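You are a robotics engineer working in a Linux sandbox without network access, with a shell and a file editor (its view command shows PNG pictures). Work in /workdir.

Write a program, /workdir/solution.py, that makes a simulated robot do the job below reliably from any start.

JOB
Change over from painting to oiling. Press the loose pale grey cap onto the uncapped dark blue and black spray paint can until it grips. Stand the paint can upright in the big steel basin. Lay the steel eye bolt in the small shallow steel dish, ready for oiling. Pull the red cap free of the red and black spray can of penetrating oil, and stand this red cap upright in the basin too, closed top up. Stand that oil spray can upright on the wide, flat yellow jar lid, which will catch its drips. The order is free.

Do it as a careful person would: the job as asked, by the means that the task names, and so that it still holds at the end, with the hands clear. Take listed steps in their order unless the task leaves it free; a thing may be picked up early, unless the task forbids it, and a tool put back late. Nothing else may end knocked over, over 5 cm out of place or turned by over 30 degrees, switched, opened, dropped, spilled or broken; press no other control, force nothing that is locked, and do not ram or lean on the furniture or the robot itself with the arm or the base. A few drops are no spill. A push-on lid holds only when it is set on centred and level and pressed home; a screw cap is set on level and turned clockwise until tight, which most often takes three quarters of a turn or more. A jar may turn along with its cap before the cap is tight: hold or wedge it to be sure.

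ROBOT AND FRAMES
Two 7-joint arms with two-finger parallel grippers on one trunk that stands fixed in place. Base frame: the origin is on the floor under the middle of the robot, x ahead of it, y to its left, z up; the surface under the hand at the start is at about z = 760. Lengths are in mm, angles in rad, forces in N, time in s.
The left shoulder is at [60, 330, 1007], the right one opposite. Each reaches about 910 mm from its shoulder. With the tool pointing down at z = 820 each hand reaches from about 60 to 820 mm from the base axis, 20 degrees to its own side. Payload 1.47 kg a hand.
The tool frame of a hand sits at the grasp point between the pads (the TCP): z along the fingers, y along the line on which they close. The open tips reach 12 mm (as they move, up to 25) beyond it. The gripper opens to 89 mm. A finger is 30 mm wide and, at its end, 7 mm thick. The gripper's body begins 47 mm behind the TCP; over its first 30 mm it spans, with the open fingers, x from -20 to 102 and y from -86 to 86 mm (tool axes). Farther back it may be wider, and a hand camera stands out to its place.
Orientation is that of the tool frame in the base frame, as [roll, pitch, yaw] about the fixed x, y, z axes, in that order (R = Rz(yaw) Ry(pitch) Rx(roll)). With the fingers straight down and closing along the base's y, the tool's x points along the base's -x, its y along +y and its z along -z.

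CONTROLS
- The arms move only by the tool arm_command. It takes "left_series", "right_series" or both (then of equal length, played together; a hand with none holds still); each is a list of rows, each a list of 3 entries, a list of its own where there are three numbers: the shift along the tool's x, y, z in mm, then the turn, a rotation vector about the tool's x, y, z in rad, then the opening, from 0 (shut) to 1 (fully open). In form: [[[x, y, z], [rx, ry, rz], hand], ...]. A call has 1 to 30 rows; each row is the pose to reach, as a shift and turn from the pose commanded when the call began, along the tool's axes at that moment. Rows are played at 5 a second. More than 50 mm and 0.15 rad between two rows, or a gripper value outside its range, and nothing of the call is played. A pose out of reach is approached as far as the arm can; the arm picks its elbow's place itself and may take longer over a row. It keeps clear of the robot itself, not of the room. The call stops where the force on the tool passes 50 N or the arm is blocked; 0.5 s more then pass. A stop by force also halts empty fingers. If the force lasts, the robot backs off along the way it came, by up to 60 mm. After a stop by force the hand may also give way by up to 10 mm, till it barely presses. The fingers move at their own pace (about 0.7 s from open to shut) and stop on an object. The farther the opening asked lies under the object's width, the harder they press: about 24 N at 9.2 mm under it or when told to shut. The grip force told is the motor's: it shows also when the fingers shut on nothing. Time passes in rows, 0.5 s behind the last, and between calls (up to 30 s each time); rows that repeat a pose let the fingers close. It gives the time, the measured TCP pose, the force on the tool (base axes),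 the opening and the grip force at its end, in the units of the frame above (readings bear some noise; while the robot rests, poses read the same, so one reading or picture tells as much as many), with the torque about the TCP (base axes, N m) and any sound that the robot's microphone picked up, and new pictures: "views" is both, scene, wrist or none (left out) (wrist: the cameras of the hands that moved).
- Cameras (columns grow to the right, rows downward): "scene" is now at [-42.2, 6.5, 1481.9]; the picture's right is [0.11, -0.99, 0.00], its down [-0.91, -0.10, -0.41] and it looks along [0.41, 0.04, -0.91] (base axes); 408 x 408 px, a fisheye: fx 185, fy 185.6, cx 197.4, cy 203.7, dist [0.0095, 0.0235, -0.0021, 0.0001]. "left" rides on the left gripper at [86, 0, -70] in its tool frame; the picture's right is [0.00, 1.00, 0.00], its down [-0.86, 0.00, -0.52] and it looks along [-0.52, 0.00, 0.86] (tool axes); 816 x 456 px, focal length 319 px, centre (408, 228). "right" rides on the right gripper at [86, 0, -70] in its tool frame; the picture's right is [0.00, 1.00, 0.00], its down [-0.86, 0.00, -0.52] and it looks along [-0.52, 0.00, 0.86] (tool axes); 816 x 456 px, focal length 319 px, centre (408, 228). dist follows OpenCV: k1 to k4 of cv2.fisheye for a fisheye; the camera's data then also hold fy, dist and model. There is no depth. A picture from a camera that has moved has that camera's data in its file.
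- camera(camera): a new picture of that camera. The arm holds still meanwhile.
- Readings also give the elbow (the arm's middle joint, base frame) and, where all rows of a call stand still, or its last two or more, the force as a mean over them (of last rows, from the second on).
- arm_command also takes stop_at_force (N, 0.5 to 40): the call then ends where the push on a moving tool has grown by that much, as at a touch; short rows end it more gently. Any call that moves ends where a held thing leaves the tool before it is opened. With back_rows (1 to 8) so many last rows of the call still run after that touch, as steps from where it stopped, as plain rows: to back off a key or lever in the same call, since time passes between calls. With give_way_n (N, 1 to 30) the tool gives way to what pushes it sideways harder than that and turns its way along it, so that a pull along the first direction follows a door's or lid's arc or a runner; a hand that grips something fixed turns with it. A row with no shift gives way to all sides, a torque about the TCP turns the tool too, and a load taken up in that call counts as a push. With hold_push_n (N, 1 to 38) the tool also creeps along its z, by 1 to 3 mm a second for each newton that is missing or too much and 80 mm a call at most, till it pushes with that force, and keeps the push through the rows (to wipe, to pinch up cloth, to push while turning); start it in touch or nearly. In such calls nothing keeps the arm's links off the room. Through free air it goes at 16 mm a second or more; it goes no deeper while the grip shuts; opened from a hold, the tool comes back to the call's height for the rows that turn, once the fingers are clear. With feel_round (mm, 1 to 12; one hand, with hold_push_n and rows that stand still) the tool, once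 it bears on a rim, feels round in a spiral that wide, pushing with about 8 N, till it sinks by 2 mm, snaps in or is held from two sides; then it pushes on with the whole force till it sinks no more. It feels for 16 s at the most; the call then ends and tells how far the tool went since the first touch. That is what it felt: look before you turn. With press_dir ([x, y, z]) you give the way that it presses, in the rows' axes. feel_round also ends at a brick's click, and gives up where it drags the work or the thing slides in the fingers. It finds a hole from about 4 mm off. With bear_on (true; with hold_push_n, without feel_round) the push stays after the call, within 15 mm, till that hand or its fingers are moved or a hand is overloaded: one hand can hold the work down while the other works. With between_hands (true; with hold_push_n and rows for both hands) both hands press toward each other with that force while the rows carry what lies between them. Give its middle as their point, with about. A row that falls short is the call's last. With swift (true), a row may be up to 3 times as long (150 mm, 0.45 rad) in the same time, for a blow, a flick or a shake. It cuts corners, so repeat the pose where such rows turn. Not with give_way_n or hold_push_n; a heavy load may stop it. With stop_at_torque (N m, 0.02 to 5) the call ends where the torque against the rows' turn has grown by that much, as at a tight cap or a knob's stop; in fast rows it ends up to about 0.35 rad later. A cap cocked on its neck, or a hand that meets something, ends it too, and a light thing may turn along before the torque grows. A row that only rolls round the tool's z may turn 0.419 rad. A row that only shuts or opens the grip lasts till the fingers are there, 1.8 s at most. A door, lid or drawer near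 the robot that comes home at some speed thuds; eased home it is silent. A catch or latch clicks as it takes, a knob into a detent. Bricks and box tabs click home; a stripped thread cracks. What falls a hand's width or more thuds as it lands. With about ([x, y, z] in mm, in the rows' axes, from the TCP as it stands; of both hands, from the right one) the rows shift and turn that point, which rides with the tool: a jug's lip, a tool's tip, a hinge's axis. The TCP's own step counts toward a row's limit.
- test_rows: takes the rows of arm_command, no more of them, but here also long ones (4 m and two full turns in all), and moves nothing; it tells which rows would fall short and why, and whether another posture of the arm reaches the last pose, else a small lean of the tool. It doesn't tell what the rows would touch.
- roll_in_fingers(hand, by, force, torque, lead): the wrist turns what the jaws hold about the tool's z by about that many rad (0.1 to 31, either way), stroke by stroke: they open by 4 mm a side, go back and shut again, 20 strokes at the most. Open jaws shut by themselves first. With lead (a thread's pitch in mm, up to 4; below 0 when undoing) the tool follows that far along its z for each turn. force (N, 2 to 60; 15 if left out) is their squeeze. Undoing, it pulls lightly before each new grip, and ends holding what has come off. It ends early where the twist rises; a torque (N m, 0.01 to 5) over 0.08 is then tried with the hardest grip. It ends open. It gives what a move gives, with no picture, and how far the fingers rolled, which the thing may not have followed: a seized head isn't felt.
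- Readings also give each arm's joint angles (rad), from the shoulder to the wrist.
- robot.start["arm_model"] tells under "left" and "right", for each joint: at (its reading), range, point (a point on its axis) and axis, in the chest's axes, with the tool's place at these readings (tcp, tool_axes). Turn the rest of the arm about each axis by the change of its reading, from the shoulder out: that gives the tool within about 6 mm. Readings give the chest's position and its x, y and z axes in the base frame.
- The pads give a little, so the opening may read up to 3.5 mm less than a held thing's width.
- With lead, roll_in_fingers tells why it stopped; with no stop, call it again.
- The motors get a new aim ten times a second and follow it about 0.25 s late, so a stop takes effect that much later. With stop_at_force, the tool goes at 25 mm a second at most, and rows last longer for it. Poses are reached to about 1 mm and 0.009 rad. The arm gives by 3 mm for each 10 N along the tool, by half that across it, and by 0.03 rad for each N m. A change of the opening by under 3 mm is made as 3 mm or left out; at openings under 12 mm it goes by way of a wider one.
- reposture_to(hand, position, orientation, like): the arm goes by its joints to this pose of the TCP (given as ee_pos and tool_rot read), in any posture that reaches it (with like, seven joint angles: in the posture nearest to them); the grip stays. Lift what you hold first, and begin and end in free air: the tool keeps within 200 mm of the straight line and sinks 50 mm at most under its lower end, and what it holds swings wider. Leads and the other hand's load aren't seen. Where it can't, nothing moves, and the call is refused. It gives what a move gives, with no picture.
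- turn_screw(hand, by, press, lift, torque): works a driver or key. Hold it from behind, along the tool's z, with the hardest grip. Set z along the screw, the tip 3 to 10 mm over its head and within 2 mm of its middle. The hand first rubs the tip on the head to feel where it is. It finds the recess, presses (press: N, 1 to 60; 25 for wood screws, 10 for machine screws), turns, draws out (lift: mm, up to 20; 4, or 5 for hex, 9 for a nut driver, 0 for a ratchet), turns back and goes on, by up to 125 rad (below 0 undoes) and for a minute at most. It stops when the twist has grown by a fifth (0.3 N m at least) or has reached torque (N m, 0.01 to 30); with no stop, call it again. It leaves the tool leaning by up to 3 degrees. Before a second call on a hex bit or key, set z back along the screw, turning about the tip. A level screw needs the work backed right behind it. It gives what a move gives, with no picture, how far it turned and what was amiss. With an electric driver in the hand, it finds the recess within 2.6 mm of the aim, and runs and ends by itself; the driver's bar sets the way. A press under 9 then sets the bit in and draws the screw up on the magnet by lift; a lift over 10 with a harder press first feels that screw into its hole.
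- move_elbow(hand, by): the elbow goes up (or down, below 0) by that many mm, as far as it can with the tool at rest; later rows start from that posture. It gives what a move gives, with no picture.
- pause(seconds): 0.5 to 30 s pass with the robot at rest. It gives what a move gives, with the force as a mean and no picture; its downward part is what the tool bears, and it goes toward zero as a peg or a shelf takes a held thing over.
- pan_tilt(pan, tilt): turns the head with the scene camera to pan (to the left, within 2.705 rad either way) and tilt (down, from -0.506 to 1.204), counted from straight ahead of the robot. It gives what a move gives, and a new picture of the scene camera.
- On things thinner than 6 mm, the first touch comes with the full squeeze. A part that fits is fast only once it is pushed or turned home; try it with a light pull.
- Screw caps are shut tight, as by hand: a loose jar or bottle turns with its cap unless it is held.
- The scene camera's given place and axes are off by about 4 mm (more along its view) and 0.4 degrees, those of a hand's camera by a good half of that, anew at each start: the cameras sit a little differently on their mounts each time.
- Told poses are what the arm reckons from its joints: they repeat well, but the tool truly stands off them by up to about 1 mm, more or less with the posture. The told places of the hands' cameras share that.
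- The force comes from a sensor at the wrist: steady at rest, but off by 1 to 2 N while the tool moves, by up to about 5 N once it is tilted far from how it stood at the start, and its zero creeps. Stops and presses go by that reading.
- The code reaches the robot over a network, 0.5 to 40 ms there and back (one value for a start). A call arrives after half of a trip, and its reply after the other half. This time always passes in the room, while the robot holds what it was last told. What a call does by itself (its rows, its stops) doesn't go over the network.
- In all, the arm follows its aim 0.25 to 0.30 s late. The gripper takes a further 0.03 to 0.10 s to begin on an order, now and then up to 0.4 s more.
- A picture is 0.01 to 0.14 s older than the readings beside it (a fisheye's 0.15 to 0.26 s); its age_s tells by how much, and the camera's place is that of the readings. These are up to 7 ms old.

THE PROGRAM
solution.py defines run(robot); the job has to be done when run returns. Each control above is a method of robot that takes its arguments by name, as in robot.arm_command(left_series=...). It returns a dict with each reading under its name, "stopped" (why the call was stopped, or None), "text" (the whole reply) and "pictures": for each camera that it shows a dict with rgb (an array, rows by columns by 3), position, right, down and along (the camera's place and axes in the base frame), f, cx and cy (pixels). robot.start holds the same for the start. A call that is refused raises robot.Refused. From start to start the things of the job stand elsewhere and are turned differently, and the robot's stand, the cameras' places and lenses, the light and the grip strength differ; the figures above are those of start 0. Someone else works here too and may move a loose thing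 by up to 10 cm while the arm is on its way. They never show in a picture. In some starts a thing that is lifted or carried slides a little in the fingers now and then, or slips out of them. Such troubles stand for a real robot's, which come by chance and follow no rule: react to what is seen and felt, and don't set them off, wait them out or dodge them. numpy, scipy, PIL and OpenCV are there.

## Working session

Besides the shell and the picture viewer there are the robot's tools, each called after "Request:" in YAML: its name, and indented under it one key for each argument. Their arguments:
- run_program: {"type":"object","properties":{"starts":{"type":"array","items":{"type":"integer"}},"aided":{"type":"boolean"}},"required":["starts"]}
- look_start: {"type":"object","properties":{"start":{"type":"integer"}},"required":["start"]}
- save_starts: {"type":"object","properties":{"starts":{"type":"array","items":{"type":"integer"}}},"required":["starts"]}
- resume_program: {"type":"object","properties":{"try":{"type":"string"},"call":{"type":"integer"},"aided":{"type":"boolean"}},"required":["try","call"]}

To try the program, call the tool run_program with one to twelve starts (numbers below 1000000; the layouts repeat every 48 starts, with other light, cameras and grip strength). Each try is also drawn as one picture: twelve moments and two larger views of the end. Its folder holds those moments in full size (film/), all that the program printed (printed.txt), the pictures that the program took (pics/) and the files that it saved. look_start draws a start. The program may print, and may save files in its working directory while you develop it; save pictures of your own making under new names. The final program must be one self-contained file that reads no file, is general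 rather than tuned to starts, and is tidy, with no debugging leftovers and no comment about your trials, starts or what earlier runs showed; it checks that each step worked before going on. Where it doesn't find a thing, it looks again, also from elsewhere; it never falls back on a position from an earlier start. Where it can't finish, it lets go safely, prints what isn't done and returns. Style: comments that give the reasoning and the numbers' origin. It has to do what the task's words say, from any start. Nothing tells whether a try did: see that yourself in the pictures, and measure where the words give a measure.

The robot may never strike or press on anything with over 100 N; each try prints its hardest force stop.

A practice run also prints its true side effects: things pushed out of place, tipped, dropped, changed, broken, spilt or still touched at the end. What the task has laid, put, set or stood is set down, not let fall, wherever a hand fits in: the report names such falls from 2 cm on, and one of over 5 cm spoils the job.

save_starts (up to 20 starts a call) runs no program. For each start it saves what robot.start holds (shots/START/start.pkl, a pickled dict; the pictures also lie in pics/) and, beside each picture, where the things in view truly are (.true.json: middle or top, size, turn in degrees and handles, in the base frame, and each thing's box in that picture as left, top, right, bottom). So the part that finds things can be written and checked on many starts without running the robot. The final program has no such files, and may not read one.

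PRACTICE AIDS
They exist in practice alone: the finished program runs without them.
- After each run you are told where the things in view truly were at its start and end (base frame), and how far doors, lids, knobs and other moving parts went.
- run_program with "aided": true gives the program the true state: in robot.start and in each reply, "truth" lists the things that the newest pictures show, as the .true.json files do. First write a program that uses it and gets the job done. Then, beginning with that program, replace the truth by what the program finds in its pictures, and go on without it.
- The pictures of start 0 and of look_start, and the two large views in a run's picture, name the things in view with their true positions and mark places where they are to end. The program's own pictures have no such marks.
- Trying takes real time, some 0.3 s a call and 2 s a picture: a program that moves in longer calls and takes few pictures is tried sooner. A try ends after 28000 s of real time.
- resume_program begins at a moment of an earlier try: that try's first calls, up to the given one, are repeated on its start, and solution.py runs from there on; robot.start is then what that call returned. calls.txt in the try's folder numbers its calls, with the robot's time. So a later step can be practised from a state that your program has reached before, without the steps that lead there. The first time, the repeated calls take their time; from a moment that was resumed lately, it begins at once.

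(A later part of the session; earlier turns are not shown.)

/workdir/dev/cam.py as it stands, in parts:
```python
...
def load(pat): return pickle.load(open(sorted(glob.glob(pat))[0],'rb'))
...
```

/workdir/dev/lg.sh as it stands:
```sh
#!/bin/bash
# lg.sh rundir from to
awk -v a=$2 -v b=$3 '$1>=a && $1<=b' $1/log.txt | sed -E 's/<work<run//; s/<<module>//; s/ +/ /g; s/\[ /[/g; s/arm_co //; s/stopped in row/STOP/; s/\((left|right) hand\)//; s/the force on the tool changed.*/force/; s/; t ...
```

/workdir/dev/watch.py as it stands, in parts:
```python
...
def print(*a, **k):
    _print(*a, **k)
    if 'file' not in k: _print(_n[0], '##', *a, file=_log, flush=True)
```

Request:
run_program:
  starts: [9,10,11,13,14,15,16,17,19,22,23,25]
  aided: true

```text
start 9: the program ran to its end; ended at 231 s after 163 calls; force stops 0; side effects: none; picture: runs/019_start9/film.png
truly, at the start (base frame, mm): spray can middle [623.0, -112.0, 849.0], turned -2.0 degrees; steel basin middle [570.0, -330.0, 797.0], turned -90.0 degrees; eye bolt middle [587.0, 11.0, 764.0], turned 122.0 degrees; steel parts dish middle [500.0, 195.0, 781.0], turned 166.0 degrees; penetrating oil can middle [737.0, 5.0, 841.0], turned 178.0 degrees; lid middle [737.0, 5.0, 913.0], turned 178.0 degrees; yellow jar lid middle [680.0, 250.0, 768.0], turned -90.0 degrees; lid middle [500.0, -100.0, 786.0], turned -90.0 degrees
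truly, at the end (base frame, mm): spray can middle [528.0, -319.0, 853.0], turned -14.0 degrees; steel basin middle [570.0, -330.0, 797.0], turned -90.0 degrees; eye bolt middle [501.0, 194.0, 778.0], turned 165.0 degrees; steel parts dish middle [500.0, 195.0, 781.0], turned 166.0 degrees; penetrating oil can middle [682.0, 250.0, 857.0], turned -167.0 degrees; lid middle [613.0, -342.0, 788.0], turned 88.0 degrees; yellow jar lid middle [680.0, 250.0, 768.0], turned -90.0 degrees; lid middle [528.0, -319.0, 937.0], turned -103.0 degrees; parts case latch middle [607.0, 716.0, 810.0], turned to -0.0 degrees (shut 0.0, open 90.0)
truly, parts that move: parts case latch turns from 0 (shut) to 90 (open) degrees: -0 at the start, -0 to -0 on the way, -0 at the end; top middle drawer unit drawer slides from 0 (shut) to 455 (open) mm: 0 at the start, 0 to 0 on the way, 0 at the end; green motor shaft turns from 0 (shut) to 360 (open) degrees: -0 at the start, -0 to -0 on the way, -0 at the end; blue pliers handle turns from 0 (shut) to 32 (open) degrees: 0 at the start, 0 to 0 on the way, 0 at the end; red pliers handle turns from 0 (shut) to 32 (open) degrees: -0 at the start, -0 to -0 on the way, -0 at the end; second middle drawer unit drawer slides from 0 (shut) to 455 (open) mm: 0 at the start, 0 to 0 on the way, 0 at the end; third middle drawer unit drawer slides from 0 (shut) to 455 (open) mm: 0 at the start, 0 to 0 on the way, 0 at the end
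Next: pull the red cap off the oil can
Next: stand the oil can on the yellow lid
Next: set the grey cap on the paint can
Next: stand the paint can in the basin
Next: lay the eye bolt in the dish
The job is done.

start 10: the program ran to its end; ended at 232 s after 162 calls; force stops 0; side effects: none; picture: runs/019_start10/film.png
truly, at the start (base frame, mm): spray can middle [682.0, -40.0, 849.0], turned 82.0 degrees; steel basin middle [570.0, -280.0, 797.0], turned -90.0 degrees; eye bolt middle [413.0, 339.0, 764.0], turned 79.0 degrees; steel parts dish middle [573.0, 466.0, 781.0], turned -171.0 degrees; penetrating oil can middle [700.0, 114.0, 841.0], turned -99.0 degrees; lid middle [700.0, 114.0, 913.0], turned -99.0 degrees; yellow jar lid middle [680.0, 300.0, 768.0], turned -90.0 degrees; lid middle [500.0, -50.0, 786.0], turned -90.0 degrees
truly, at the end (base frame, mm): spray can middle [534.0, -262.0, 853.0], turned 66.0 degrees; steel basin middle [570.0, -280.0, 797.0], turned -90.0 degrees; eye bolt middle [575.0, 467.0, 778.0], turned 15.0 degrees; steel parts dish middle [573.0, 466.0, 781.0], turned -171.0 degrees; penetrating oil can middle [681.0, 300.0, 857.0], turned -84.0 degrees; lid middle [616.0, -280.0, 789.0], turned -154.0 degrees; yellow jar lid middle [680.0, 300.0, 768.0], turned -90.0 degrees; lid middle [534.0, -262.0, 937.0], turned -107.0 degrees
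truly, parts that move: top middle drawer unit drawer slides from 0 (shut) to 455 (open) mm: 0 at the start, 0 to 0 on the way, 0 at the end; green motor shaft turns from 0 (shut) to 360 (open) degrees: -0 at the start, -0 to -0 on the way, -0 at the end; second middle drawer unit drawer slides from 0 (shut) to 455 (open) mm: 0 at the start, 0 to 0 on the way, 0 at the end; blue pliers handle turns from 0 (shut) to 32 (open) degrees: 0 at the start, 0 to 0 on the way, 0 at the end; red pliers handle turns from 0 (shut) to 32 (open) degrees: -0 at the start, -0 to -0 on the way, -0 at the end; third middle drawer unit drawer slides from 0 (shut) to 455 (open) mm: 0 at the start, 0 to 0 on the way, 0 at the end; parts case latch turns from 0 (shut) to 90 (open) degrees: -0 at the start, -0 to -0 on the way, -0 at the end; top left drawer unit drawer slides from 0 (shut) to 455 (open) mm: 0 at the start, 0 to 0 on the way, 0 at the end
Next: pull the red cap off the oil can
Next: stand the oil can on the yellow lid
Next: set the grey cap on the paint can
Next: stand the paint can in the basin
Next: lay the eye bolt in the dish
The job is done.

start 11: the program ran to its end; ended at 272 s after 188 calls; force stops 0; side effects: none; picture: runs/019_start11/film.png
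truly, at the start (base frame, mm): spray can middle [766.0, -59.0, 849.0], turned 96.0 degrees; steel basin middle [620.0, -230.0, 797.0], turned -90.0 degrees; eye bolt middle [590.0, 253.0, 764.0], turned 21.0 degrees; steel parts dish middle [500.0, 583.0, 781.0], turned -99.0 degrees; penetrating oil can middle [732.0, 103.0, 841.0], turned 15.0 degrees; lid middle [732.0, 103.0, 913.0], turned 15.0 degrees; yellow jar lid middle [730.0, 350.0, 768.0], turned -90.0 degrees; lid middle [550.0, 0.0, 786.0], turned -90.0 degrees
truly, at the end (base frame, mm): spray can middle [579.0, -218.0, 853.0], turned 96.0 degrees; steel basin middle [621.0, -230.0, 797.0], turned -90.0 degrees; eye bolt middle [501.0, 582.0, 778.0], turned 30.0 degrees; steel parts dish middle [500.0, 583.0, 781.0], turned -99.0 degrees; penetrating oil can middle [732.0, 350.0, 857.0], turned 30.0 degrees; lid middle [667.0, -222.0, 789.0], turned -25.0 degrees; yellow jar lid middle [730.0, 350.0, 768.0], turned -90.0 degrees; lid middle [579.0, -218.0, 937.0], turned -90.0 degrees
truly, parts that move: top middle drawer unit drawer slides from 0 (shut) to 455 (open) mm: 0 at the start, 0 to 0 on the way, 0 at the end; green motor shaft turns from 0 (shut) to 360 (open) degrees: -0 at the start, -0 to -0 on the way, -0 at the end; second middle drawer unit drawer slides from 0 (shut) to 455 (open) mm: 0 at the start, 0 to 0 on the way, 0 at the end; blue pliers handle turns from 0 (shut) to 32 (open) degrees: 0 at the start, 0 to 0 on the way, 0 at the end; red pliers handle turns from 0 (shut) to 32 (open) degrees: -0 at the start, -0 to -0 on the way, -0 at the end; third middle drawer unit drawer slides from 0 (shut) to 455 (open) mm: 0 at the start, 0 to 0 on the way, 0 at the end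; top left drawer unit drawer slides from 0 (shut) to 455 (open) mm: 0 at the start, 0 to 0 on the way, 0 at the end; parts case lid turns from 0 (shut) to 115 (open) degrees: -0 at the start, -0 to -0 on the way, -0 at the end
Next: pull the red cap off the oil can
Next: stand the oil can on the yellow lid
Next: set the grey cap on the paint can
Next: stand the paint can in the basin
Next: lay the eye bolt in the dish
  the eye bolt slipped from the fingers
Next: lay the eye bolt in the dish
The job is done.

start 13: the program ran to its end; ended at 230 s after 159 calls; force stops 0; side effects: none; picture: runs/019_start13/film.png
truly, at the start (base frame, mm): spray can middle [676.0, 27.0, 849.0], turned 92.0 degrees; steel basin middle [570.0, -280.0, 797.0], turned -90.0 degrees; eye bolt middle [424.0, 220.0, 764.0], turned -55.0 degrees; steel parts dish middle [523.0, 379.0, 781.0], turned 89.0 degrees; penetrating oil can middle [704.0, 120.0, 841.0], turned -131.0 degrees; lid middle [704.0, 120.0, 913.0], turned -131.0 degrees; yellow jar lid middle [680.0, 300.0, 768.0], turned -90.0 degrees; lid middle [500.0, -50.0, 786.0], turned -90.0 degrees
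truly, at the end (base frame, mm): spray can middle [526.0, -272.0, 853.0], turned 76.0 degrees; steel basin middle [570.0, -280.0, 797.0], turned -90.0 degrees; eye bolt middle [527.0, 379.0, 778.0], turned 0.0 degrees; steel parts dish middle [523.0, 379.0, 781.0], turned 89.0 degrees; penetrating oil can middle [683.0, 300.0, 857.0], turned -55.0 degrees; lid middle [615.0, -269.0, 789.0], turned 180.0 degrees; yellow jar lid middle [680.0, 300.0, 768.0], turned -90.0 degrees; lid middle [526.0, -272.0, 937.0], turned -106.0 degrees
truly, parts that move: top middle drawer unit drawer slides from 0 (shut) to 455 (open) mm: 0 at the start, 0 to 0 on the way, 0 at the end; green motor shaft turns from 0 (shut) to 360 (open) degrees: -0 at the start, -0 to -0 on the way, -0 at the end; second middle drawer unit drawer slides from 0 (shut) to 455 (open) mm: 0 at the start, 0 to 0 on the way, 0 at the end; blue pliers handle turns from 0 (shut) to 32 (open) degrees: 0 at the start, 0 to 0 on the way, 0 at the end; red pliers handle turns from 0 (shut) to 32 (open) degrees: -0 at the start, -0 to -0 on the way, -0 at the end; third middle drawer unit drawer slides from 0 (shut) to 455 (open) mm: 0 at the start, 0 to 0 on the way, 0 at the end; parts case latch turns from 0 (shut) to 90 (open) degrees: -0 at the start, -0 to -0 on the way, -0 at the end; top left drawer unit drawer slides from 0 (shut) to 455 (open) mm: 0 at the start, 0 to 0 on the way, 0 at the end
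Next: pull the red cap off the oil can
Next: stand the oil can on the yellow lid
Next: set the grey cap on the paint can
Next: stand the paint can in the basin
Next: lay the eye bolt in the dish
The job is done.

start 14: the program ran to its end; ended at 233 s after 162 calls; force stops 0; side effects: none; picture: runs/019_start14/film.png
truly, at the start (base frame, mm): spray can middle [515.0, -14.0, 849.0], turned 100.0 degrees; steel basin middle [570.0, -330.0, 797.0], turned -90.0 degrees; eye bolt middle [430.0, 150.0, 764.0], turned 5.0 degrees; steel parts dish middle [521.0, 488.0, 781.0], turned 46.0 degrees; penetrating oil can middle [694.0, 8.0, 841.0], turned 41.0 degrees; lid middle [694.0, 8.0, 913.0], turned 41.0 degrees; yellow jar lid middle [680.0, 250.0, 768.0], turned -90.0 degrees; lid middle [500.0, -100.0, 786.0], turned -90.0 degrees
truly, at the end (base frame, mm): spray can middle [533.0, -319.0, 853.0], turned 67.0 degrees; steel basin middle [570.0, -330.0, 797.0], turned -90.0 degrees; eye bolt middle [522.0, 488.0, 778.0], turned 15.0 degrees; steel parts dish middle [521.0, 488.0, 781.0], turned 46.0 degrees; penetrating oil can middle [681.0, 249.0, 857.0], turned 55.0 degrees; lid middle [610.0, -343.0, 787.0], turned -60.0 degrees; yellow jar lid middle [680.0, 250.0, 768.0], turned -90.0 degrees; lid middle [533.0, -319.0, 937.0], turned -123.0 degrees; parts case latch middle [607.0, 716.0, 810.0], turned to -0.0 degrees (shut 0.0, open 90.0)
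truly, parts that move: parts case latch turns from 0 (shut) to 90 (open) degrees: -0 at the start, -0 to -0 on the way, -0 at the end; top middle drawer unit drawer slides from 0 (shut) to 455 (open) mm: 0 at the start, 0 to 0 on the way, 0 at the end; green motor shaft turns from 0 (shut) to 360 (open) degrees: -0 at the start, -0 to -0 on the way, -0 at the end; second middle drawer unit drawer slides from 0 (shut) to 455 (open) mm: 0 at the start, 0 to 0 on the way, 0 at the end; blue pliers handle turns from 0 (shut) to 32 (open) degrees: 0 at the start, 0 to 0 on the way, 0 at the end; red pliers handle turns from 0 (shut) to 32 (open) degrees: -0 at the start, -0 to -0 on the way, -0 at the end; third middle drawer unit drawer slides from 0 (shut) to 455 (open) mm: 0 at the start, 0 to 0 on the way, 0 at the end; top left drawer unit drawer slides from 0 (shut) to 455 (open) mm: 0 at the start, 0 to 0 on the way, 0 at the end
Next: pull the red cap off the oil can
Next: stand the oil can on the yellow lid
Next: set the grey cap on the paint can
Next: stand the paint can in the basin
Next: lay the eye bolt in the dish
The job is done.

start 15: the program ran to its end; ended at 236 s after 164 calls; force stops 0; side effects: none; picture: runs/019_start15/film.png
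truly, at the start (base frame, mm): spray can middle [741.0, -81.0, 849.0], turned -176.0 degrees; steel basin middle [620.0, -280.0, 797.0], turned -90.0 degrees; eye bolt middle [505.0, 150.0, 764.0], turned 165.0 degrees; steel parts dish middle [635.0, 514.0, 781.0], turned 108.0 degrees; penetrating oil can middle [723.0, 47.0, 841.0], turned 51.0 degrees; lid middle [723.0, 47.0, 913.0], turned 51.0 degrees; yellow jar lid middle [730.0, 300.0, 768.0], turned -90.0 degrees; grease tin middle [610.0, -980.0, 776.0], turned -90.0 degrees
truly, at the end (base frame, mm): spray can middle [587.0, -260.0, 853.0], turned -178.0 degrees; steel basin middle [620.0, -280.0, 797.0], turned -90.0 degrees; eye bolt middle [636.0, 513.0, 778.0], turned -165.0 degrees; steel parts dish middle [635.0, 514.0, 781.0], turned 108.0 degrees; penetrating oil can middle [731.0, 300.0, 857.0], turned 75.0 degrees; lid middle [664.0, -279.0, 788.0], turned -24.0 degrees; yellow jar lid middle [730.0, 300.0, 768.0], turned -90.0 degrees; lid middle [587.0, -260.0, 937.0], turned -93.0 degrees
truly, parts that move: top middle drawer unit drawer slides from 0 (shut) to 455 (open) mm: 0 at the start, 0 to 0 on the way, 0 at the end; green motor shaft turns from 0 (shut) to 360 (open) degrees: -0 at the start, -0 to -0 on the way, -0 at the end; second middle drawer unit drawer slides from 0 (shut) to 455 (open) mm: 0 at the start, 0 to 0 on the way, 0 at the end; blue pliers handle turns from 0 (shut) to 32 (open) degrees: 0 at the start, 0 to 0 on the way, 0 at the end; red pliers handle turns from 0 (shut) to 32 (open) degrees: -0 at the start, -0 to -0 on the way, -0 at the end; third middle drawer unit drawer slides from 0 (shut) to 455 (open) mm: 0 at the start, 0 to 0 on the way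, 0 at the end; top left drawer unit drawer slides from 0 (shut) to 455 (open) mm: 0 at the start, 0 to 0 on the way, 0 at the end; parts case lid turns from 0 (shut) to 115 (open) degrees: -0 at the start, -0 to -0 on the way, -0 at the end
Next: pull the red cap off the oil can
Next: stand the oil can on the yellow lid
Next: set the grey cap on the paint can
Next: stand the paint can in the basin
Next: lay the eye bolt in the dish
The job is done.

start 16: the program ran to its end; ended at 385 s after 273 calls; force stops 0; side effects: none; picture: runs/019_start16/film.png
truly, at the start (base frame, mm): spray can middle [733.0, -88.0, 849.0], turned -95.0 degrees; steel basin middle [570.0, -280.0, 797.0], turned -90.0 degrees; eye bolt middle [457.0, 160.0, 764.0], turned 135.0 degrees; steel parts dish middle [484.0, 319.0, 781.0], turned -12.0 degrees; penetrating oil can middle [686.0, 31.0, 841.0], turned -68.0 degrees; lid middle [686.0, 31.0, 913.0], turned -68.0 degrees; yellow jar lid middle [680.0, 300.0, 768.0], turned -90.0 degrees; lid middle [500.0, -50.0, 786.0], turned -90.0 degrees
truly, at the end (base frame, mm): spray can middle [740.0, -89.0, 849.0], turned -90.0 degrees; steel basin middle [570.0, -280.0, 797.0], turned -90.0 degrees; eye bolt middle [483.0, 318.0, 778.0], turned 179.0 degrees; steel parts dish middle [484.0, 319.0, 781.0], turned -12.0 degrees; penetrating oil can middle [681.0, 300.0, 857.0], turned -45.0 degrees; lid middle [612.0, -267.0, 787.0], turned -137.0 degrees; yellow jar lid middle [680.0, 300.0, 768.0], turned -90.0 degrees
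truly, parts that move: top middle drawer unit drawer slides from 0 (shut) to 455 (open) mm: 0 at the start, 0 to 0 on the way, 0 at the end; green motor shaft turns from 0 (shut) to 360 (open) degrees: -0 at the start, -0 to -0 on the way, -0 at the end; second middle drawer unit drawer slides from 0 (shut) to 455 (open) mm: 0 at the start, 0 to 0 on the way, 0 at the end; blue pliers handle turns from 0 (shut) to 32 (open) degrees: 0 at the start, 0 to 0 on the way, 0 at the end; red pliers handle turns from 0 (shut) to 32 (open) degrees: -0 at the start, -0 to -0 on the way, -0 at the end; third middle drawer unit drawer slides from 0 (shut) to 455 (open) mm: 0 at the start, 0 to 0 on the way, 0 at the end
Next: pull the red cap off the oil can
Next: stand the oil can on the yellow lid
Next: set the grey cap on the paint can
Next: stand the paint can in the basin
  the capped paint can slipped from the fingers
Next: press the grey cap home
  the fingertips missed the grey cap
Next: press the grey cap home
  the fingertips missed the grey cap
Next: press the grey cap home
  the fingertips missed the grey cap
Next: press the grey cap home
  the fingertips missed the grey cap
Next: press the grey cap home
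  the fingertips missed the grey cap
Next: press the grey cap home
  the fingertips missed the grey cap
Next: lay the eye bolt in the dish
  the eye bolt slipped from the fingers
Next: lay the eye bolt in the dish
  the eye bolt slipped from the fingers
Next: lay the eye bolt in the dish
Not done: press the grey cap home; stand the paint can in the basin

start 17: the program ran to its end; ended at 264 s after 186 calls; force stops 0; side effects: none; picture: runs/019_start17/film.png
truly, at the start (base frame, mm): spray can middle [652.0, -151.0, 849.0], turned 24.0 degrees; steel basin middle [570.0, -330.0, 797.0], turned -90.0 degrees; eye bolt middle [622.0, 105.0, 764.0], turned 81.0 degrees; steel parts dish middle [483.0, 381.0, 781.0], turned 111.0 degrees; penetrating oil can middle [671.0, -5.0, 841.0], turned 68.0 degrees; lid middle [671.0, -5.0, 913.0], turned 68.0 degrees; yellow jar lid middle [680.0, 250.0, 768.0], turned -90.0 degrees; lid middle [500.0, -100.0, 786.0], turned -90.0 degrees
truly, at the end (base frame, mm): spray can middle [528.0, -331.0, 853.0], turned 8.0 degrees; steel basin middle [571.0, -330.0, 797.0], turned -90.0 degrees; eye bolt middle [484.0, 381.0, 778.0], turned 180.0 degrees; steel parts dish middle [483.0, 381.0, 781.0], turned 111.0 degrees; penetrating oil can middle [680.0, 250.0, 857.0], turned 83.0 degrees; lid middle [616.0, -329.0, 789.0], turned -36.0 degrees; yellow jar lid middle [680.0, 250.0, 768.0], turned -90.0 degrees; lid middle [528.0, -331.0, 937.0], turned -122.0 degrees; parts case latch middle [607.0, 716.0, 810.0], turned to -0.0 degrees (shut 0.0, open 90.0)
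truly, parts that move: parts case latch turns from 0 (shut) to 90 (open) degrees: -0 at the start, -0 to -0 on the way, -0 at the end; top middle drawer unit drawer slides from 0 (shut) to 455 (open) mm: 0 at the start, 0 to 0 on the way, 0 at the end; second middle drawer unit drawer slides from 0 (shut) to 455 (open) mm: 0 at the start, 0 to 0 on the way, 0 at the end; green motor shaft turns from 0 (shut) to 360 (open) degrees: -0 at the start, -0 to -0 on the way, -0 at the end; blue pliers handle turns from 0 (shut) to 32 (open) degrees: 0 at the start, 0 to 0 on the way, 0 at the end; red pliers handle turns from 0 (shut) to 32 (open) degrees: -0 at the start, -0 to -0 on the way, -0 at the end; third middle drawer unit drawer slides from 0 (shut) to 455 (open) mm: 0 at the start, 0 to 0 on the way, 0 at the end; top left drawer unit drawer slides from 0 (shut) to 455 (open) mm: 0 at the start, 0 to 0 on the way, 0 at the end
Next: pull the red cap off the oil can
Next: stand the oil can on the yellow lid
Next: set the grey cap on the paint can
Next: stand the paint can in the basin
Next: lay the eye bolt in the dish
  the eye bolt slipped from the fingers
Next: lay the eye bolt in the dish
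The job is done.

start 19: the program ran to its end; ended at 283 s after 199 calls; force stops 0; side effects: none; picture: runs/019_start19/film.png
truly, at the start (base frame, mm): spray can middle [633.0, 99.0, 849.0], turned -67.0 degrees; steel basin middle [570.0, -280.0, 797.0], turned -90.0 degrees; eye bolt middle [449.0, 84.0, 764.0], turned 170.0 degrees; steel parts dish middle [454.0, 459.0, 781.0], turned 171.0 degrees; penetrating oil can middle [784.0, 127.0, 841.0], turned 8.0 degrees; lid middle [784.0, 127.0, 913.0], turned 8.0 degrees; yellow jar lid middle [680.0, 300.0, 768.0], turned -90.0 degrees; lid middle [500.0, -50.0, 786.0], turned -90.0 degrees
truly, at the end (base frame, mm): spray can middle [529.0, -273.0, 853.0], turned -82.0 degrees; steel basin middle [570.0, -280.0, 797.0], turned -90.0 degrees; eye bolt middle [456.0, 459.0, 778.0], turned -165.0 degrees; steel parts dish middle [454.0, 459.0, 781.0], turned 171.0 degrees; penetrating oil can middle [682.0, 301.0, 857.0], turned 24.0 degrees; lid middle [615.0, -271.0, 789.0], turned -71.0 degrees; yellow jar lid middle [680.0, 300.0, 768.0], turned -90.0 degrees; lid middle [529.0, -273.0, 937.0], turned -83.0 degrees
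truly, parts that move: top middle drawer unit drawer slides from 0 (shut) to 455 (open) mm: 0 at the start, 0 to 0 on the way, 0 at the end; second middle drawer unit drawer slides from 0 (shut) to 455 (open) mm: 0 at the start, 0 to 0 on the way, 0 at the end; red pliers handle turns from 0 (shut) to 32 (open) degrees: -0 at the start, -0 to -0 on the way, -0 at the end; blue pliers handle turns from 0 (shut) to 32 (open) degrees: 0 at the start, 0 to 0 on the way, 0 at the end; third middle drawer unit drawer slides from 0 (shut) to 455 (open) mm: 0 at the start, 0 to 0 on the way, 0 at the end; parts case latch turns from 0 (shut) to 90 (open) degrees: -0 at the start, -0 to -0 on the way, -0 at the end; top left drawer unit drawer slides from 0 (shut) to 455 (open) mm: 0 at the start, 0 to 0 on the way, 0 at the end; parts case lid turns from 0 (shut) to 115 (open) degrees: -0 at the start, -0 to -0 on the way, -0 at the end
Next: pull the red cap off the oil can
Next: pull the red cap off the oil can
Next: stand the oil can on the yellow lid
Next: set the grey cap on the paint can
Next: stand the paint can in the basin
Next: lay the eye bolt in the dish
The job is done.

start 22: the program ran to its end; ended at 315 s after 205 calls; force stops 0; side effects: none; picture: runs/019_start22/film.png
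truly, at the start (base frame, mm): spray can middle [707.0, 108.0, 849.0], turned -132.0 degrees; steel basin middle [570.0, -230.0, 797.0], turned -90.0 degrees; eye bolt middle [503.0, 105.0, 764.0], turned -122.0 degrees; steel parts dish middle [471.0, 304.0, 781.0], turned 91.0 degrees; penetrating oil can middle [652.0, 214.0, 841.0], turned -93.0 degrees; lid middle [652.0, 214.0, 913.0], turned -93.0 degrees; yellow jar lid middle [680.0, 350.0, 768.0], turned -90.0 degrees; lid middle [500.0, 0.0, 786.0], turned -90.0 degrees
truly, at the end (base frame, mm): spray can middle [597.0, -202.0, 853.0], turned -140.0 degrees; steel basin middle [570.0, -230.0, 797.0], turned -90.0 degrees; eye bolt middle [472.0, 304.0, 778.0], turned -180.0 degrees; steel parts dish middle [471.0, 304.0, 781.0], turned 91.0 degrees; penetrating oil can middle [681.0, 349.0, 857.0], turned -77.0 degrees; lid middle [547.0, -255.0, 787.0], turned -137.0 degrees; yellow jar lid middle [680.0, 350.0, 768.0], turned -90.0 degrees; lid middle [597.0, -202.0, 937.0], turned -83.0 degrees
truly, parts that move: blue pliers handle turns from 0 (shut) to 32 (open) degrees: 0 at the start, 0 to 0 on the way, 0 at the end; red pliers handle turns from 0 (shut) to 32 (open) degrees: -0 at the start, -0 to -0 on the way, -0 at the end; top middle drawer unit drawer slides from 0 (shut) to 455 (open) mm: 0 at the start, 0 to 0 on the way, 0 at the end; second middle drawer unit drawer slides from 0 (shut) to 455 (open) mm: 0 at the start, 0 to 0 on the way, 0 at the end; green motor shaft turns from 0 (shut) to 360 (open) degrees: -0 at the start, -0 to -0 on the way, -0 at the end; third middle drawer unit drawer slides from 0 (shut) to 455 (open) mm: 0 at the start, 0 to 0 on the way, 0 at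 the end
Next: pull the red cap off the oil can
  the red cap slipped from the fingers
Next: stand the red cap in the basin
Next: stand the oil can on the yellow lid
Next: set the grey cap on the paint can
Next: stand the paint can in the basin
Next: lay the eye bolt in the dish
The job is done.

start 23: the program ran to its end; ended at 264 s after 189 calls; force stops 0; side effects: none; picture: runs/019_start23/film.png
truly, at the start (base frame, mm): spray can middle [528.0, -65.0, 849.0], turned 180.0 degrees; steel basin middle [520.0, -230.0, 797.0], turned -90.0 degrees; eye bolt middle [411.0, 122.0, 764.0], turned -93.0 degrees; steel parts dish middle [462.0, 284.0, 781.0], turned -110.0 degrees; penetrating oil can middle [774.0, 155.0, 841.0], turned 76.0 degrees; lid middle [774.0, 155.0, 913.0], turned 76.0 degrees; yellow jar lid middle [630.0, 350.0, 768.0], turned -90.0 degrees; lid middle [450.0, 0.0, 786.0], turned -90.0 degrees
truly, at the end (base frame, mm): spray can middle [541.0, -194.0, 853.0], turned 167.0 degrees; steel basin middle [520.0, -230.0, 797.0], turned -90.0 degrees; steel parts dish middle [462.0, 284.0, 781.0], turned -110.0 degrees; penetrating oil can middle [632.0, 349.0, 857.0], turned 96.0 degrees; lid middle [500.0, -267.0, 787.0], turned 30.0 degrees; yellow jar lid middle [630.0, 350.0, 768.0], turned -90.0 degrees; lid middle [541.0, -194.0, 937.0], turned -87.0 degrees
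truly, parts that move: green motor shaft turns from 0 (shut) to 360 (open) degrees: -0 at the start, -0 to -0 on the way, -0 at the end; top middle drawer unit drawer slides from 0 (shut) to 455 (open) mm: 0 at the start, 0 to 0 on the way, 0 at the end; blue pliers handle turns from 0 (shut) to 32 (open) degrees: 0 at the start, 0 to 0 on the way, 0 at the end; second middle drawer unit drawer slides from 0 (shut) to 455 (open) mm: 0 at the start, 0 to 0 on the way, 0 at the end; red pliers handle turns from 0 (shut) to 32 (open) degrees: -0 at the start, -0 to -0 on the way, -0 at the end; third middle drawer unit drawer slides from 0 (shut) to 455 (open) mm: 0 at the start, 0 to 0 on the way, 0 at the end
Next: pull the red cap off the oil can
Next: pull the red cap off the oil can
Next: stand the oil can on the yellow lid
Next: set the grey cap on the paint can
Next: stand the paint can in the basin
Next: lay the eye bolt in the dish
The job is done.

start 25: the program ran to its end; ended at 229 s after 163 calls; force stops 0; side effects: none; picture: runs/019_start25/film.png
truly, at the start (base frame, mm): spray can middle [595.0, 9.0, 849.0], turned -20.0 degrees; steel basin middle [570.0, -230.0, 797.0], turned -90.0 degrees; eye bolt middle [443.0, 224.0, 764.0], turned 109.0 degrees; steel parts dish middle [464.0, 576.0, 781.0], turned 47.0 degrees; penetrating oil can middle [655.0, 171.0, 841.0], turned 16.0 degrees; lid middle [655.0, 171.0, 913.0], turned 16.0 degrees; yellow jar lid middle [680.0, 350.0, 768.0], turned -90.0 degrees; lid middle [500.0, 0.0, 786.0], turned -90.0 degrees
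truly, at the end (base frame, mm): spray can middle [534.0, -208.0, 853.0], turned -34.0 degrees; steel basin middle [570.0, -230.0, 797.0], turned -90.0 degrees; eye bolt middle [464.0, 576.0, 778.0], turned -150.0 degrees; steel parts dish middle [464.0, 576.0, 781.0], turned 47.0 degrees; penetrating oil can middle [680.0, 349.0, 857.0], turned 32.0 degrees; lid middle [614.0, -231.0, 788.0], turned -57.0 degrees; yellow jar lid middle [680.0, 350.0, 768.0], turned -90.0 degrees; lid middle [534.0, -208.0, 937.0], turned -89.0 degrees
truly, parts that move: top middle drawer unit drawer slides from 0 (shut) to 455 (open) mm: 0 at the start, 0 to 0 on the way, 0 at the end; second middle drawer unit drawer slides from 0 (shut) to 455 (open) mm: 0 at the start, 0 to 0 on the way, 0 at the end; green motor shaft turns from 0 (shut) to 360 (open) degrees: -0 at the start, -0 to -0 on the way, -0 at the end; blue pliers handle turns from 0 (shut) to 32 (open) degrees: 0 at the start, 0 to 0 on the way, 0 at the end; red pliers handle turns from 0 (shut) to 32 (open) degrees: -0 at the start, -0 to -0 on the way, -0 at the end; third middle drawer unit drawer slides from 0 (shut) to 455 (open) mm: 0 at the start, 0 to 0 on the way, 0 at the end; top left drawer unit drawer slides from 0 (shut) to 455 (open) mm: 0 at the start, 0 to 0 on the way, 0 at the end; parts case lid turns from 0 (shut) to 115 (open) degrees: -0 at the start, -0 to -0 on the way, -0 at the end
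Next: pull the red cap off the oil can
Next: stand the oil can on the yellow lid
Next: set the grey cap on the paint can
Next: stand the paint can in the basin
Next: lay the eye bolt in the dish
The job is done.
```

```bash
cd /workdir && n=$(grep -n "slipped" runs/019_start16/log.txt | head -1 | cut -d: -f2 | cut -d' ' -f1); echo $n; dev/lg.sh runs/019_start16 $((n-6)) $((n+22)) 210; grep -E " V0" runs/019_start23/log.txt | tail -2
```

```text
113
107 t163.9 r 11 feel<approach<take<transfer [732.3 -87.6 938.6] [-0. 19. 15.] F [-0.2 -0.2 0.3] gap 88.7 0.1 - 
108 t163.9 r camera 0 look<_wlook<look<approach<take [732.3 -87.6 938.6] [-0. 19. 15.] F [-0.2 -0.2 0.3] gap 88.7 0.1 - 
108 V029 cpu0.1 paint=0.60/0.9 red c=0.54/0.2 | ERR paint can:2 
109 t165.2 r 1 set_opening<close_on<take<transfer [732.2 -87.8 938.7] [-0. 19. 15.] F [-0.4 -0.4 0.4] gap 65.6 27.8 - 
110 t166.2 r 2 move<carry<take<transfer [732.7 -88.4 969.6] [-0. 19. 15.] F [-0.4 -1.1 1. ] gap 64.9 11.6 capped paint can 
111 t167.1 r 5 feel<carry<take<transfer [732.4 -88.3 969.7] [-0. 19. 15.] F [0.4 0.2 -1.4] gap 64.9 27.7 capped paint can STOP 2 : force
112 t168.0 r 1 set_opening<release<carry<take [732.7 -87.1 969.9] [-0. 19. 15.] F [0. 0. -0.2] gap 88.7 0.0 - 
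113 t169.3 r 3 move<release<carry<take [701.3 -95.2 1060.2] [-0. 20. 15.] F [-0.1 -0.1 0.2] gap 88.7 0.1 - 
113 ## the capped paint can slipped from the fingers
114 t170.1 r 1 set_opening<attempt [701.5 -95.2 1059.3] [-0. 19. 15.] F [-0.1 -0.1 -0.2] gap 88.7 0.1 - 
115 t172.6 r pause 0 attempt<_run_code [701.4 -95.2 1059.3] [-0. 19. 15.] F [-0.1 0. -0.1] gap 88.7 0.0 - 
115 ## Next: press the grey cap home
116 t173.6 r 1 move<travel<approach<press_cap_home [704.1 -94.4 1028.4] [0. 20. 15.] F [0.3 -0.3 0. ] gap 88.7 0.0 - 
117 t174.3 r 1 move<approach<press_cap_home<attempt [704.1 -94.4 1028.6] [0. 20. 15.] F [0.3 -0.1 0.4] gap 88.7 0.1 - 
118 t174.3 r camera 0 look<_wlook<look<approach<press_cap_home [704.1 -94.4 1028.6] [0. 20. 15.] F [0.3 -0.1 0.4] gap 88.7 0.1 - 
118 V030 cpu0.2 basin=0.72/0.5 dish=0.52/0.4 yello=0.62/0.8 oil c=0.40/0.2 paint=0.62/1.0 red c=0.62/0.4 eye b=0.64/0.8 | ERR basin:2 dish:2 yellow lid:2 eye bolt:3 red cap:1 paint can:1 
119 t175.5 r 1 move<approach<press_cap_home<attempt [719.1 -94.4 995. ] [-0. 20. 15.] F [0.1 0.3 0.4] gap 88.7 0.0 - 
120 t175.5 r camera 0 look<_wlook<look<approach<press_cap_home [719.1 -94.4 995. ] [-0. 20. 15.] F [0.1 0.3 0.4] gap 88.7 0.0 - 
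120 V031 cpu0.2 basin=0.72/0.4 yello=0.65/0.7 paint=0.72/1.0 red c=0.65/0.3 eye b=0.64/0.8 | ERR basin:2 yellow lid:2 eye bolt:2 red cap:1 paint can:2 
121 t176.4 r 1 move<approach<press_cap_home<attempt [722. -93.2 987. ] [-0. 20. 15.] F [-0.2 -0.2 0.2] gap 88.7 0.0 - 
122 t177.2 r 1 move<approach<press_cap_home<attempt [720.9 -94.9 988.8] [0. 20. 15.] F [-0.1 0.1 0.3] gap 88.7 0.0 - 
123 t179.9 r 11 feel<approach<press_cap_home<attempt [738.1 -90.2 939.1] [0. 20. 15.] F [0. 0. 0.] gap 88.7 0.1 - 
124 t179.9 r camera 0 look<_wlook<look<approach<press_cap_home [738.1 -90.2 939.1] [0. 20. 15.] F [0. 0. 0.] gap 88.7 0.1 - 
124 V032 cpu0.1 paint=0.56/0.9 | ERR paint can:1 
125 t181.4 r 3 move<press_cap_home<attempt<work [706.3 -99.2 1028.9] [0. 20. 15.] F [0. -0.2 -0.3] gap 88.7 0.1 - 
126 t182.5 r 1 set_opening<press_cap_home<attempt<work [706.4 -99. 1028.9] [0. 20. 15.] F [0.1 -0.1 -0.1] gap 24.8 0.1 - 
127 t183.5 r 2 move<press_cap_home<attempt<work [744.4 -88.1 1003.9] [0. 20. 15.] F [0.6 0. 0.3] gap 24.8 0.0 - 
128 t184.2 r 1 move<press_cap_home<attempt<work [744.4 -88.2 1002.6] [0. 20. 15.] F [-0.1 0. 0. ] gap 24.8 0.0 - 
129 t189.2 r 22 feel<press_cap_home<attempt<work [744.8 -88.2 987.4] [-0. 21. 15.] F [-3.1 -1.7 19.3] gap 25.5 1.9 - 
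130 t190.9 r 2 move<press_cap_home<attempt<work [744.1 -88.4 1036.5] [0. 20. 15.] F [-0.2 -0.3 0.1] gap 24.8 0.1 - 
130 ## the fingertips missed the grey cap
130 ## Next: press the grey cap home
131 t192.3 r 1 move<travel<approach<press_cap_home [707.4 -97.7 1027.2] [-0. 20. 15.] F [-0.1 -0.2 -0.4] gap 88.4 0.0 - 
132 t193.8 r 1 move<approach<press_cap_home<attempt [707.3 -97.5 1028.1] [-0. 20. 15.] F [0. -0.1 -0.2] gap 88.4 0.1 - 
133 t193.8 r camera 0 look<_wlook<look<approach<press_cap_home [707.3 -97.5 1028.1] [-0. 20. 15.] F [0. -0.1 -0.2] gap 88.4 0.1 - 
133 V033 cpu0.2 basin=0.73/0.5 dish=0.50/0.4 yello=0.65/0.8 oil c=0.40/0.2 paint=0.62/1.0 red c=0.65/0.4 eye b=0.60/0.8 | ERR basin:2 dish:2 yellow lid:2 eye bolt:2 red cap:1 paint can:1 
134 t194.9 r 1 move<approach<press_cap_home<attempt [719. -94.6 994.8] [-0. 20. 15.] F [-0.2 -0.1 -0.3] gap 88.4 0.0 - 
135 t194.9 r camera 0 look<_wlook<look<approach<press_cap_home [719. -94.6 994.8] [-0. 20. 15.] F [-0.2 -0.1 -0.3] gap 88.4 0.0 - 
135 V034 cpu0.2 basin=0.63/0.4 yello=0.65/0.7 paint=0.71/1.0 red c=0.65/0.3 eye b=0.60/0.8 | ERR basin:2 yellow lid:2 eye bolt:3 red cap:1 paint can:2 
183 V047 cpu0.2 basin=0.64/0.6 dish=0.53/0.7 yello=0.64/0.8 oil c=0.53/1.0 paint=0.59/0.5 red c=0.63/0.4 | ERR basin:1 dish:1 yellow lid:1 red cap:1 oil can:2 paint can:2 
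187 V048 cpu0.2 basin=0.76/0.9 dish=0.47/0.8 yello=0.69/0.8 oil c=0.50/0.2 paint=0.63/1.0 red c=0.65/1.0 eye b=0.44/0.9 | ERR basin:2 dish:2 yellow lid:1 red cap:3 paint can:2 eye bolt:2 
```

```bash
cd /workdir && python dev/v2.py runs/019_start16 29 30 31 32 && python -c "
import pickle
for k in (28,29,30,31,32):
    d=pickle.load(open(f'runs/019_start16/v{k:03d}.pkl','rb')); print(k,{n:(t['centre'],t['size']) for n,t in d['truth'].items() if n in ('grey cap','paint can')})
d=pickle.load(open(f'runs/019_start23/v048.pkl','rb')); print(d['truth']['eye bolt'],d['truth']['dish'])
"; dev/lg.sh runs/019_start16 92 101 180
```

```text
28 {'paint can': ([734.0, -87.0, 849.0], [66.0, 66.0, 179.0]), 'grey cap': ([734.0, -87.0, 933.0], [66.0, 66.0, 51.0])}
29 {'paint can': ([734.0, -87.0, 849.0], [66.0, 66.0, 179.0]), 'grey cap': ([734.0, -87.0, 933.0], [66.0, 66.0, 51.0])}
30 {'paint can': ([740.0, -89.0, 849.0], [66.0, 66.0, 179.0]), 'grey cap': ([740.0, -89.0, 933.0], [66.0, 66.0, 51.0])}
31 {'paint can': ([740.0, -89.0, 849.0], [66.0, 66.0, 179.0]), 'grey cap': ([740.0, -89.0, 933.0], [66.0, 66.0, 51.0])}
32 {'paint can': ([740.0, -89.0, 849.0], [66.0, 66.0, 179.0]), 'grey cap': ([740.0, -89.0, 933.0], [66.0, 66.0, 51.0])}
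{'name': 'eye bolt', 'centre': [465.0, 284.0, 778.0], 'size': [85.0, 32.0, 8.0], 'yaw': -15.0, 'tilt': 0, 'foot_top_z': [774.0, 782.0]} {'name': 'steel parts dish', 'centre': [462.0, 284.0, 781.0], 'size': [150.0, 146.0, 42.0], 'yaw': -110.0, 'tilt': 0, 'foot_top_z': [760.0, 802.0]}
92 t142.3 r camera 0 look<_wlook<cap_paint_can<attempt<work [734.7 -86.8 996.4] [0. 19. 30.] F [-0.3 -0.1 -0.3] gap 65.3 27.8 grey cap 
92 V025 cpu0.2 yello=0.61/0.6 paint=0.41/0.3 eye b=0.61/1.0 | ERR yellow lid:1 paint can:1 eye bolt:2 LOAD [-2.1 0.1 -0.4] tilt 0.5 
93 t143.2 r 1 move<lower<cap_paint_can<attempt [734.2 -86.9 996.1] [0. 19. 30.] F [-0.1 0.1 -0.5] gap 65.3 28.6 grey cap 
94 t143.9 r 1 move<lower<cap_paint_can<attempt [733. -87.3 997.3] [-0. 20. 30.] F [0.4 -0.3 -0.5] gap 65.3 27.8 grey cap 
95 t146.5 r 10 feel<lower<cap_paint_can<attempt [733. -87.5 947.5] [-0. 20. 30.] F [0.4 0.2 -0.2] gap 65.3 27.7 grey cap 
96 t148.2 r 11 feel<lower<cap_paint_can<attempt [732.9 -87.5 939.8] [-0. 20. 30.] F [-0.1 -0.1 -0.1] gap 65.3 28.2 grey cap STOP 6 : force
97 t151.6 r 16 feel<cap_paint_can<attempt<work [733.2 -88. 936.7] [-0. 20. 30.] F [-0.1 -0.2 0.3] gap 65.3 27.9 grey cap ['heard: snap'] STOP 14 : force
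98 t152.5 r 1 set_opening<release<cap_paint_can<attempt [732.7 -88. 936.6] [0. 20. 30.] F [-0.1 0. -0.2] gap 88.7 0.0 - 
99 t153.8 r 3 move<release<cap_paint_can<attempt [705.1 -104.3 1026.3] [0. 20. 30.] F [-0.3 0. 0.4] gap 88.7 0.0 - 
100 t153.8 r camera 0 look<_wlook<look<cap_paint_can<attempt [705.1 -104.3 1026.3] [0. 20. 30.] F [-0.3 0. 0.4] gap 88.7 0.0 - 
100 V026 cpu0.2 basin=0.77/0.4 yello=0.66/0.6 paint=0.58/1.0 red c=0.63/0.8 eye b=0.63/1.0 | ERR basin:6 yellow lid:2 paint can:1 eye bolt:2 red cap:1 
100 ## Next: stand the paint can in the basin
101 t156.9 r 3 move<travel<approach<take [702.2 -94.9 1028.9] [-0. 19. 15.] F [0.1 -0.2 -0.2] gap 88.7 0.0 - 
```

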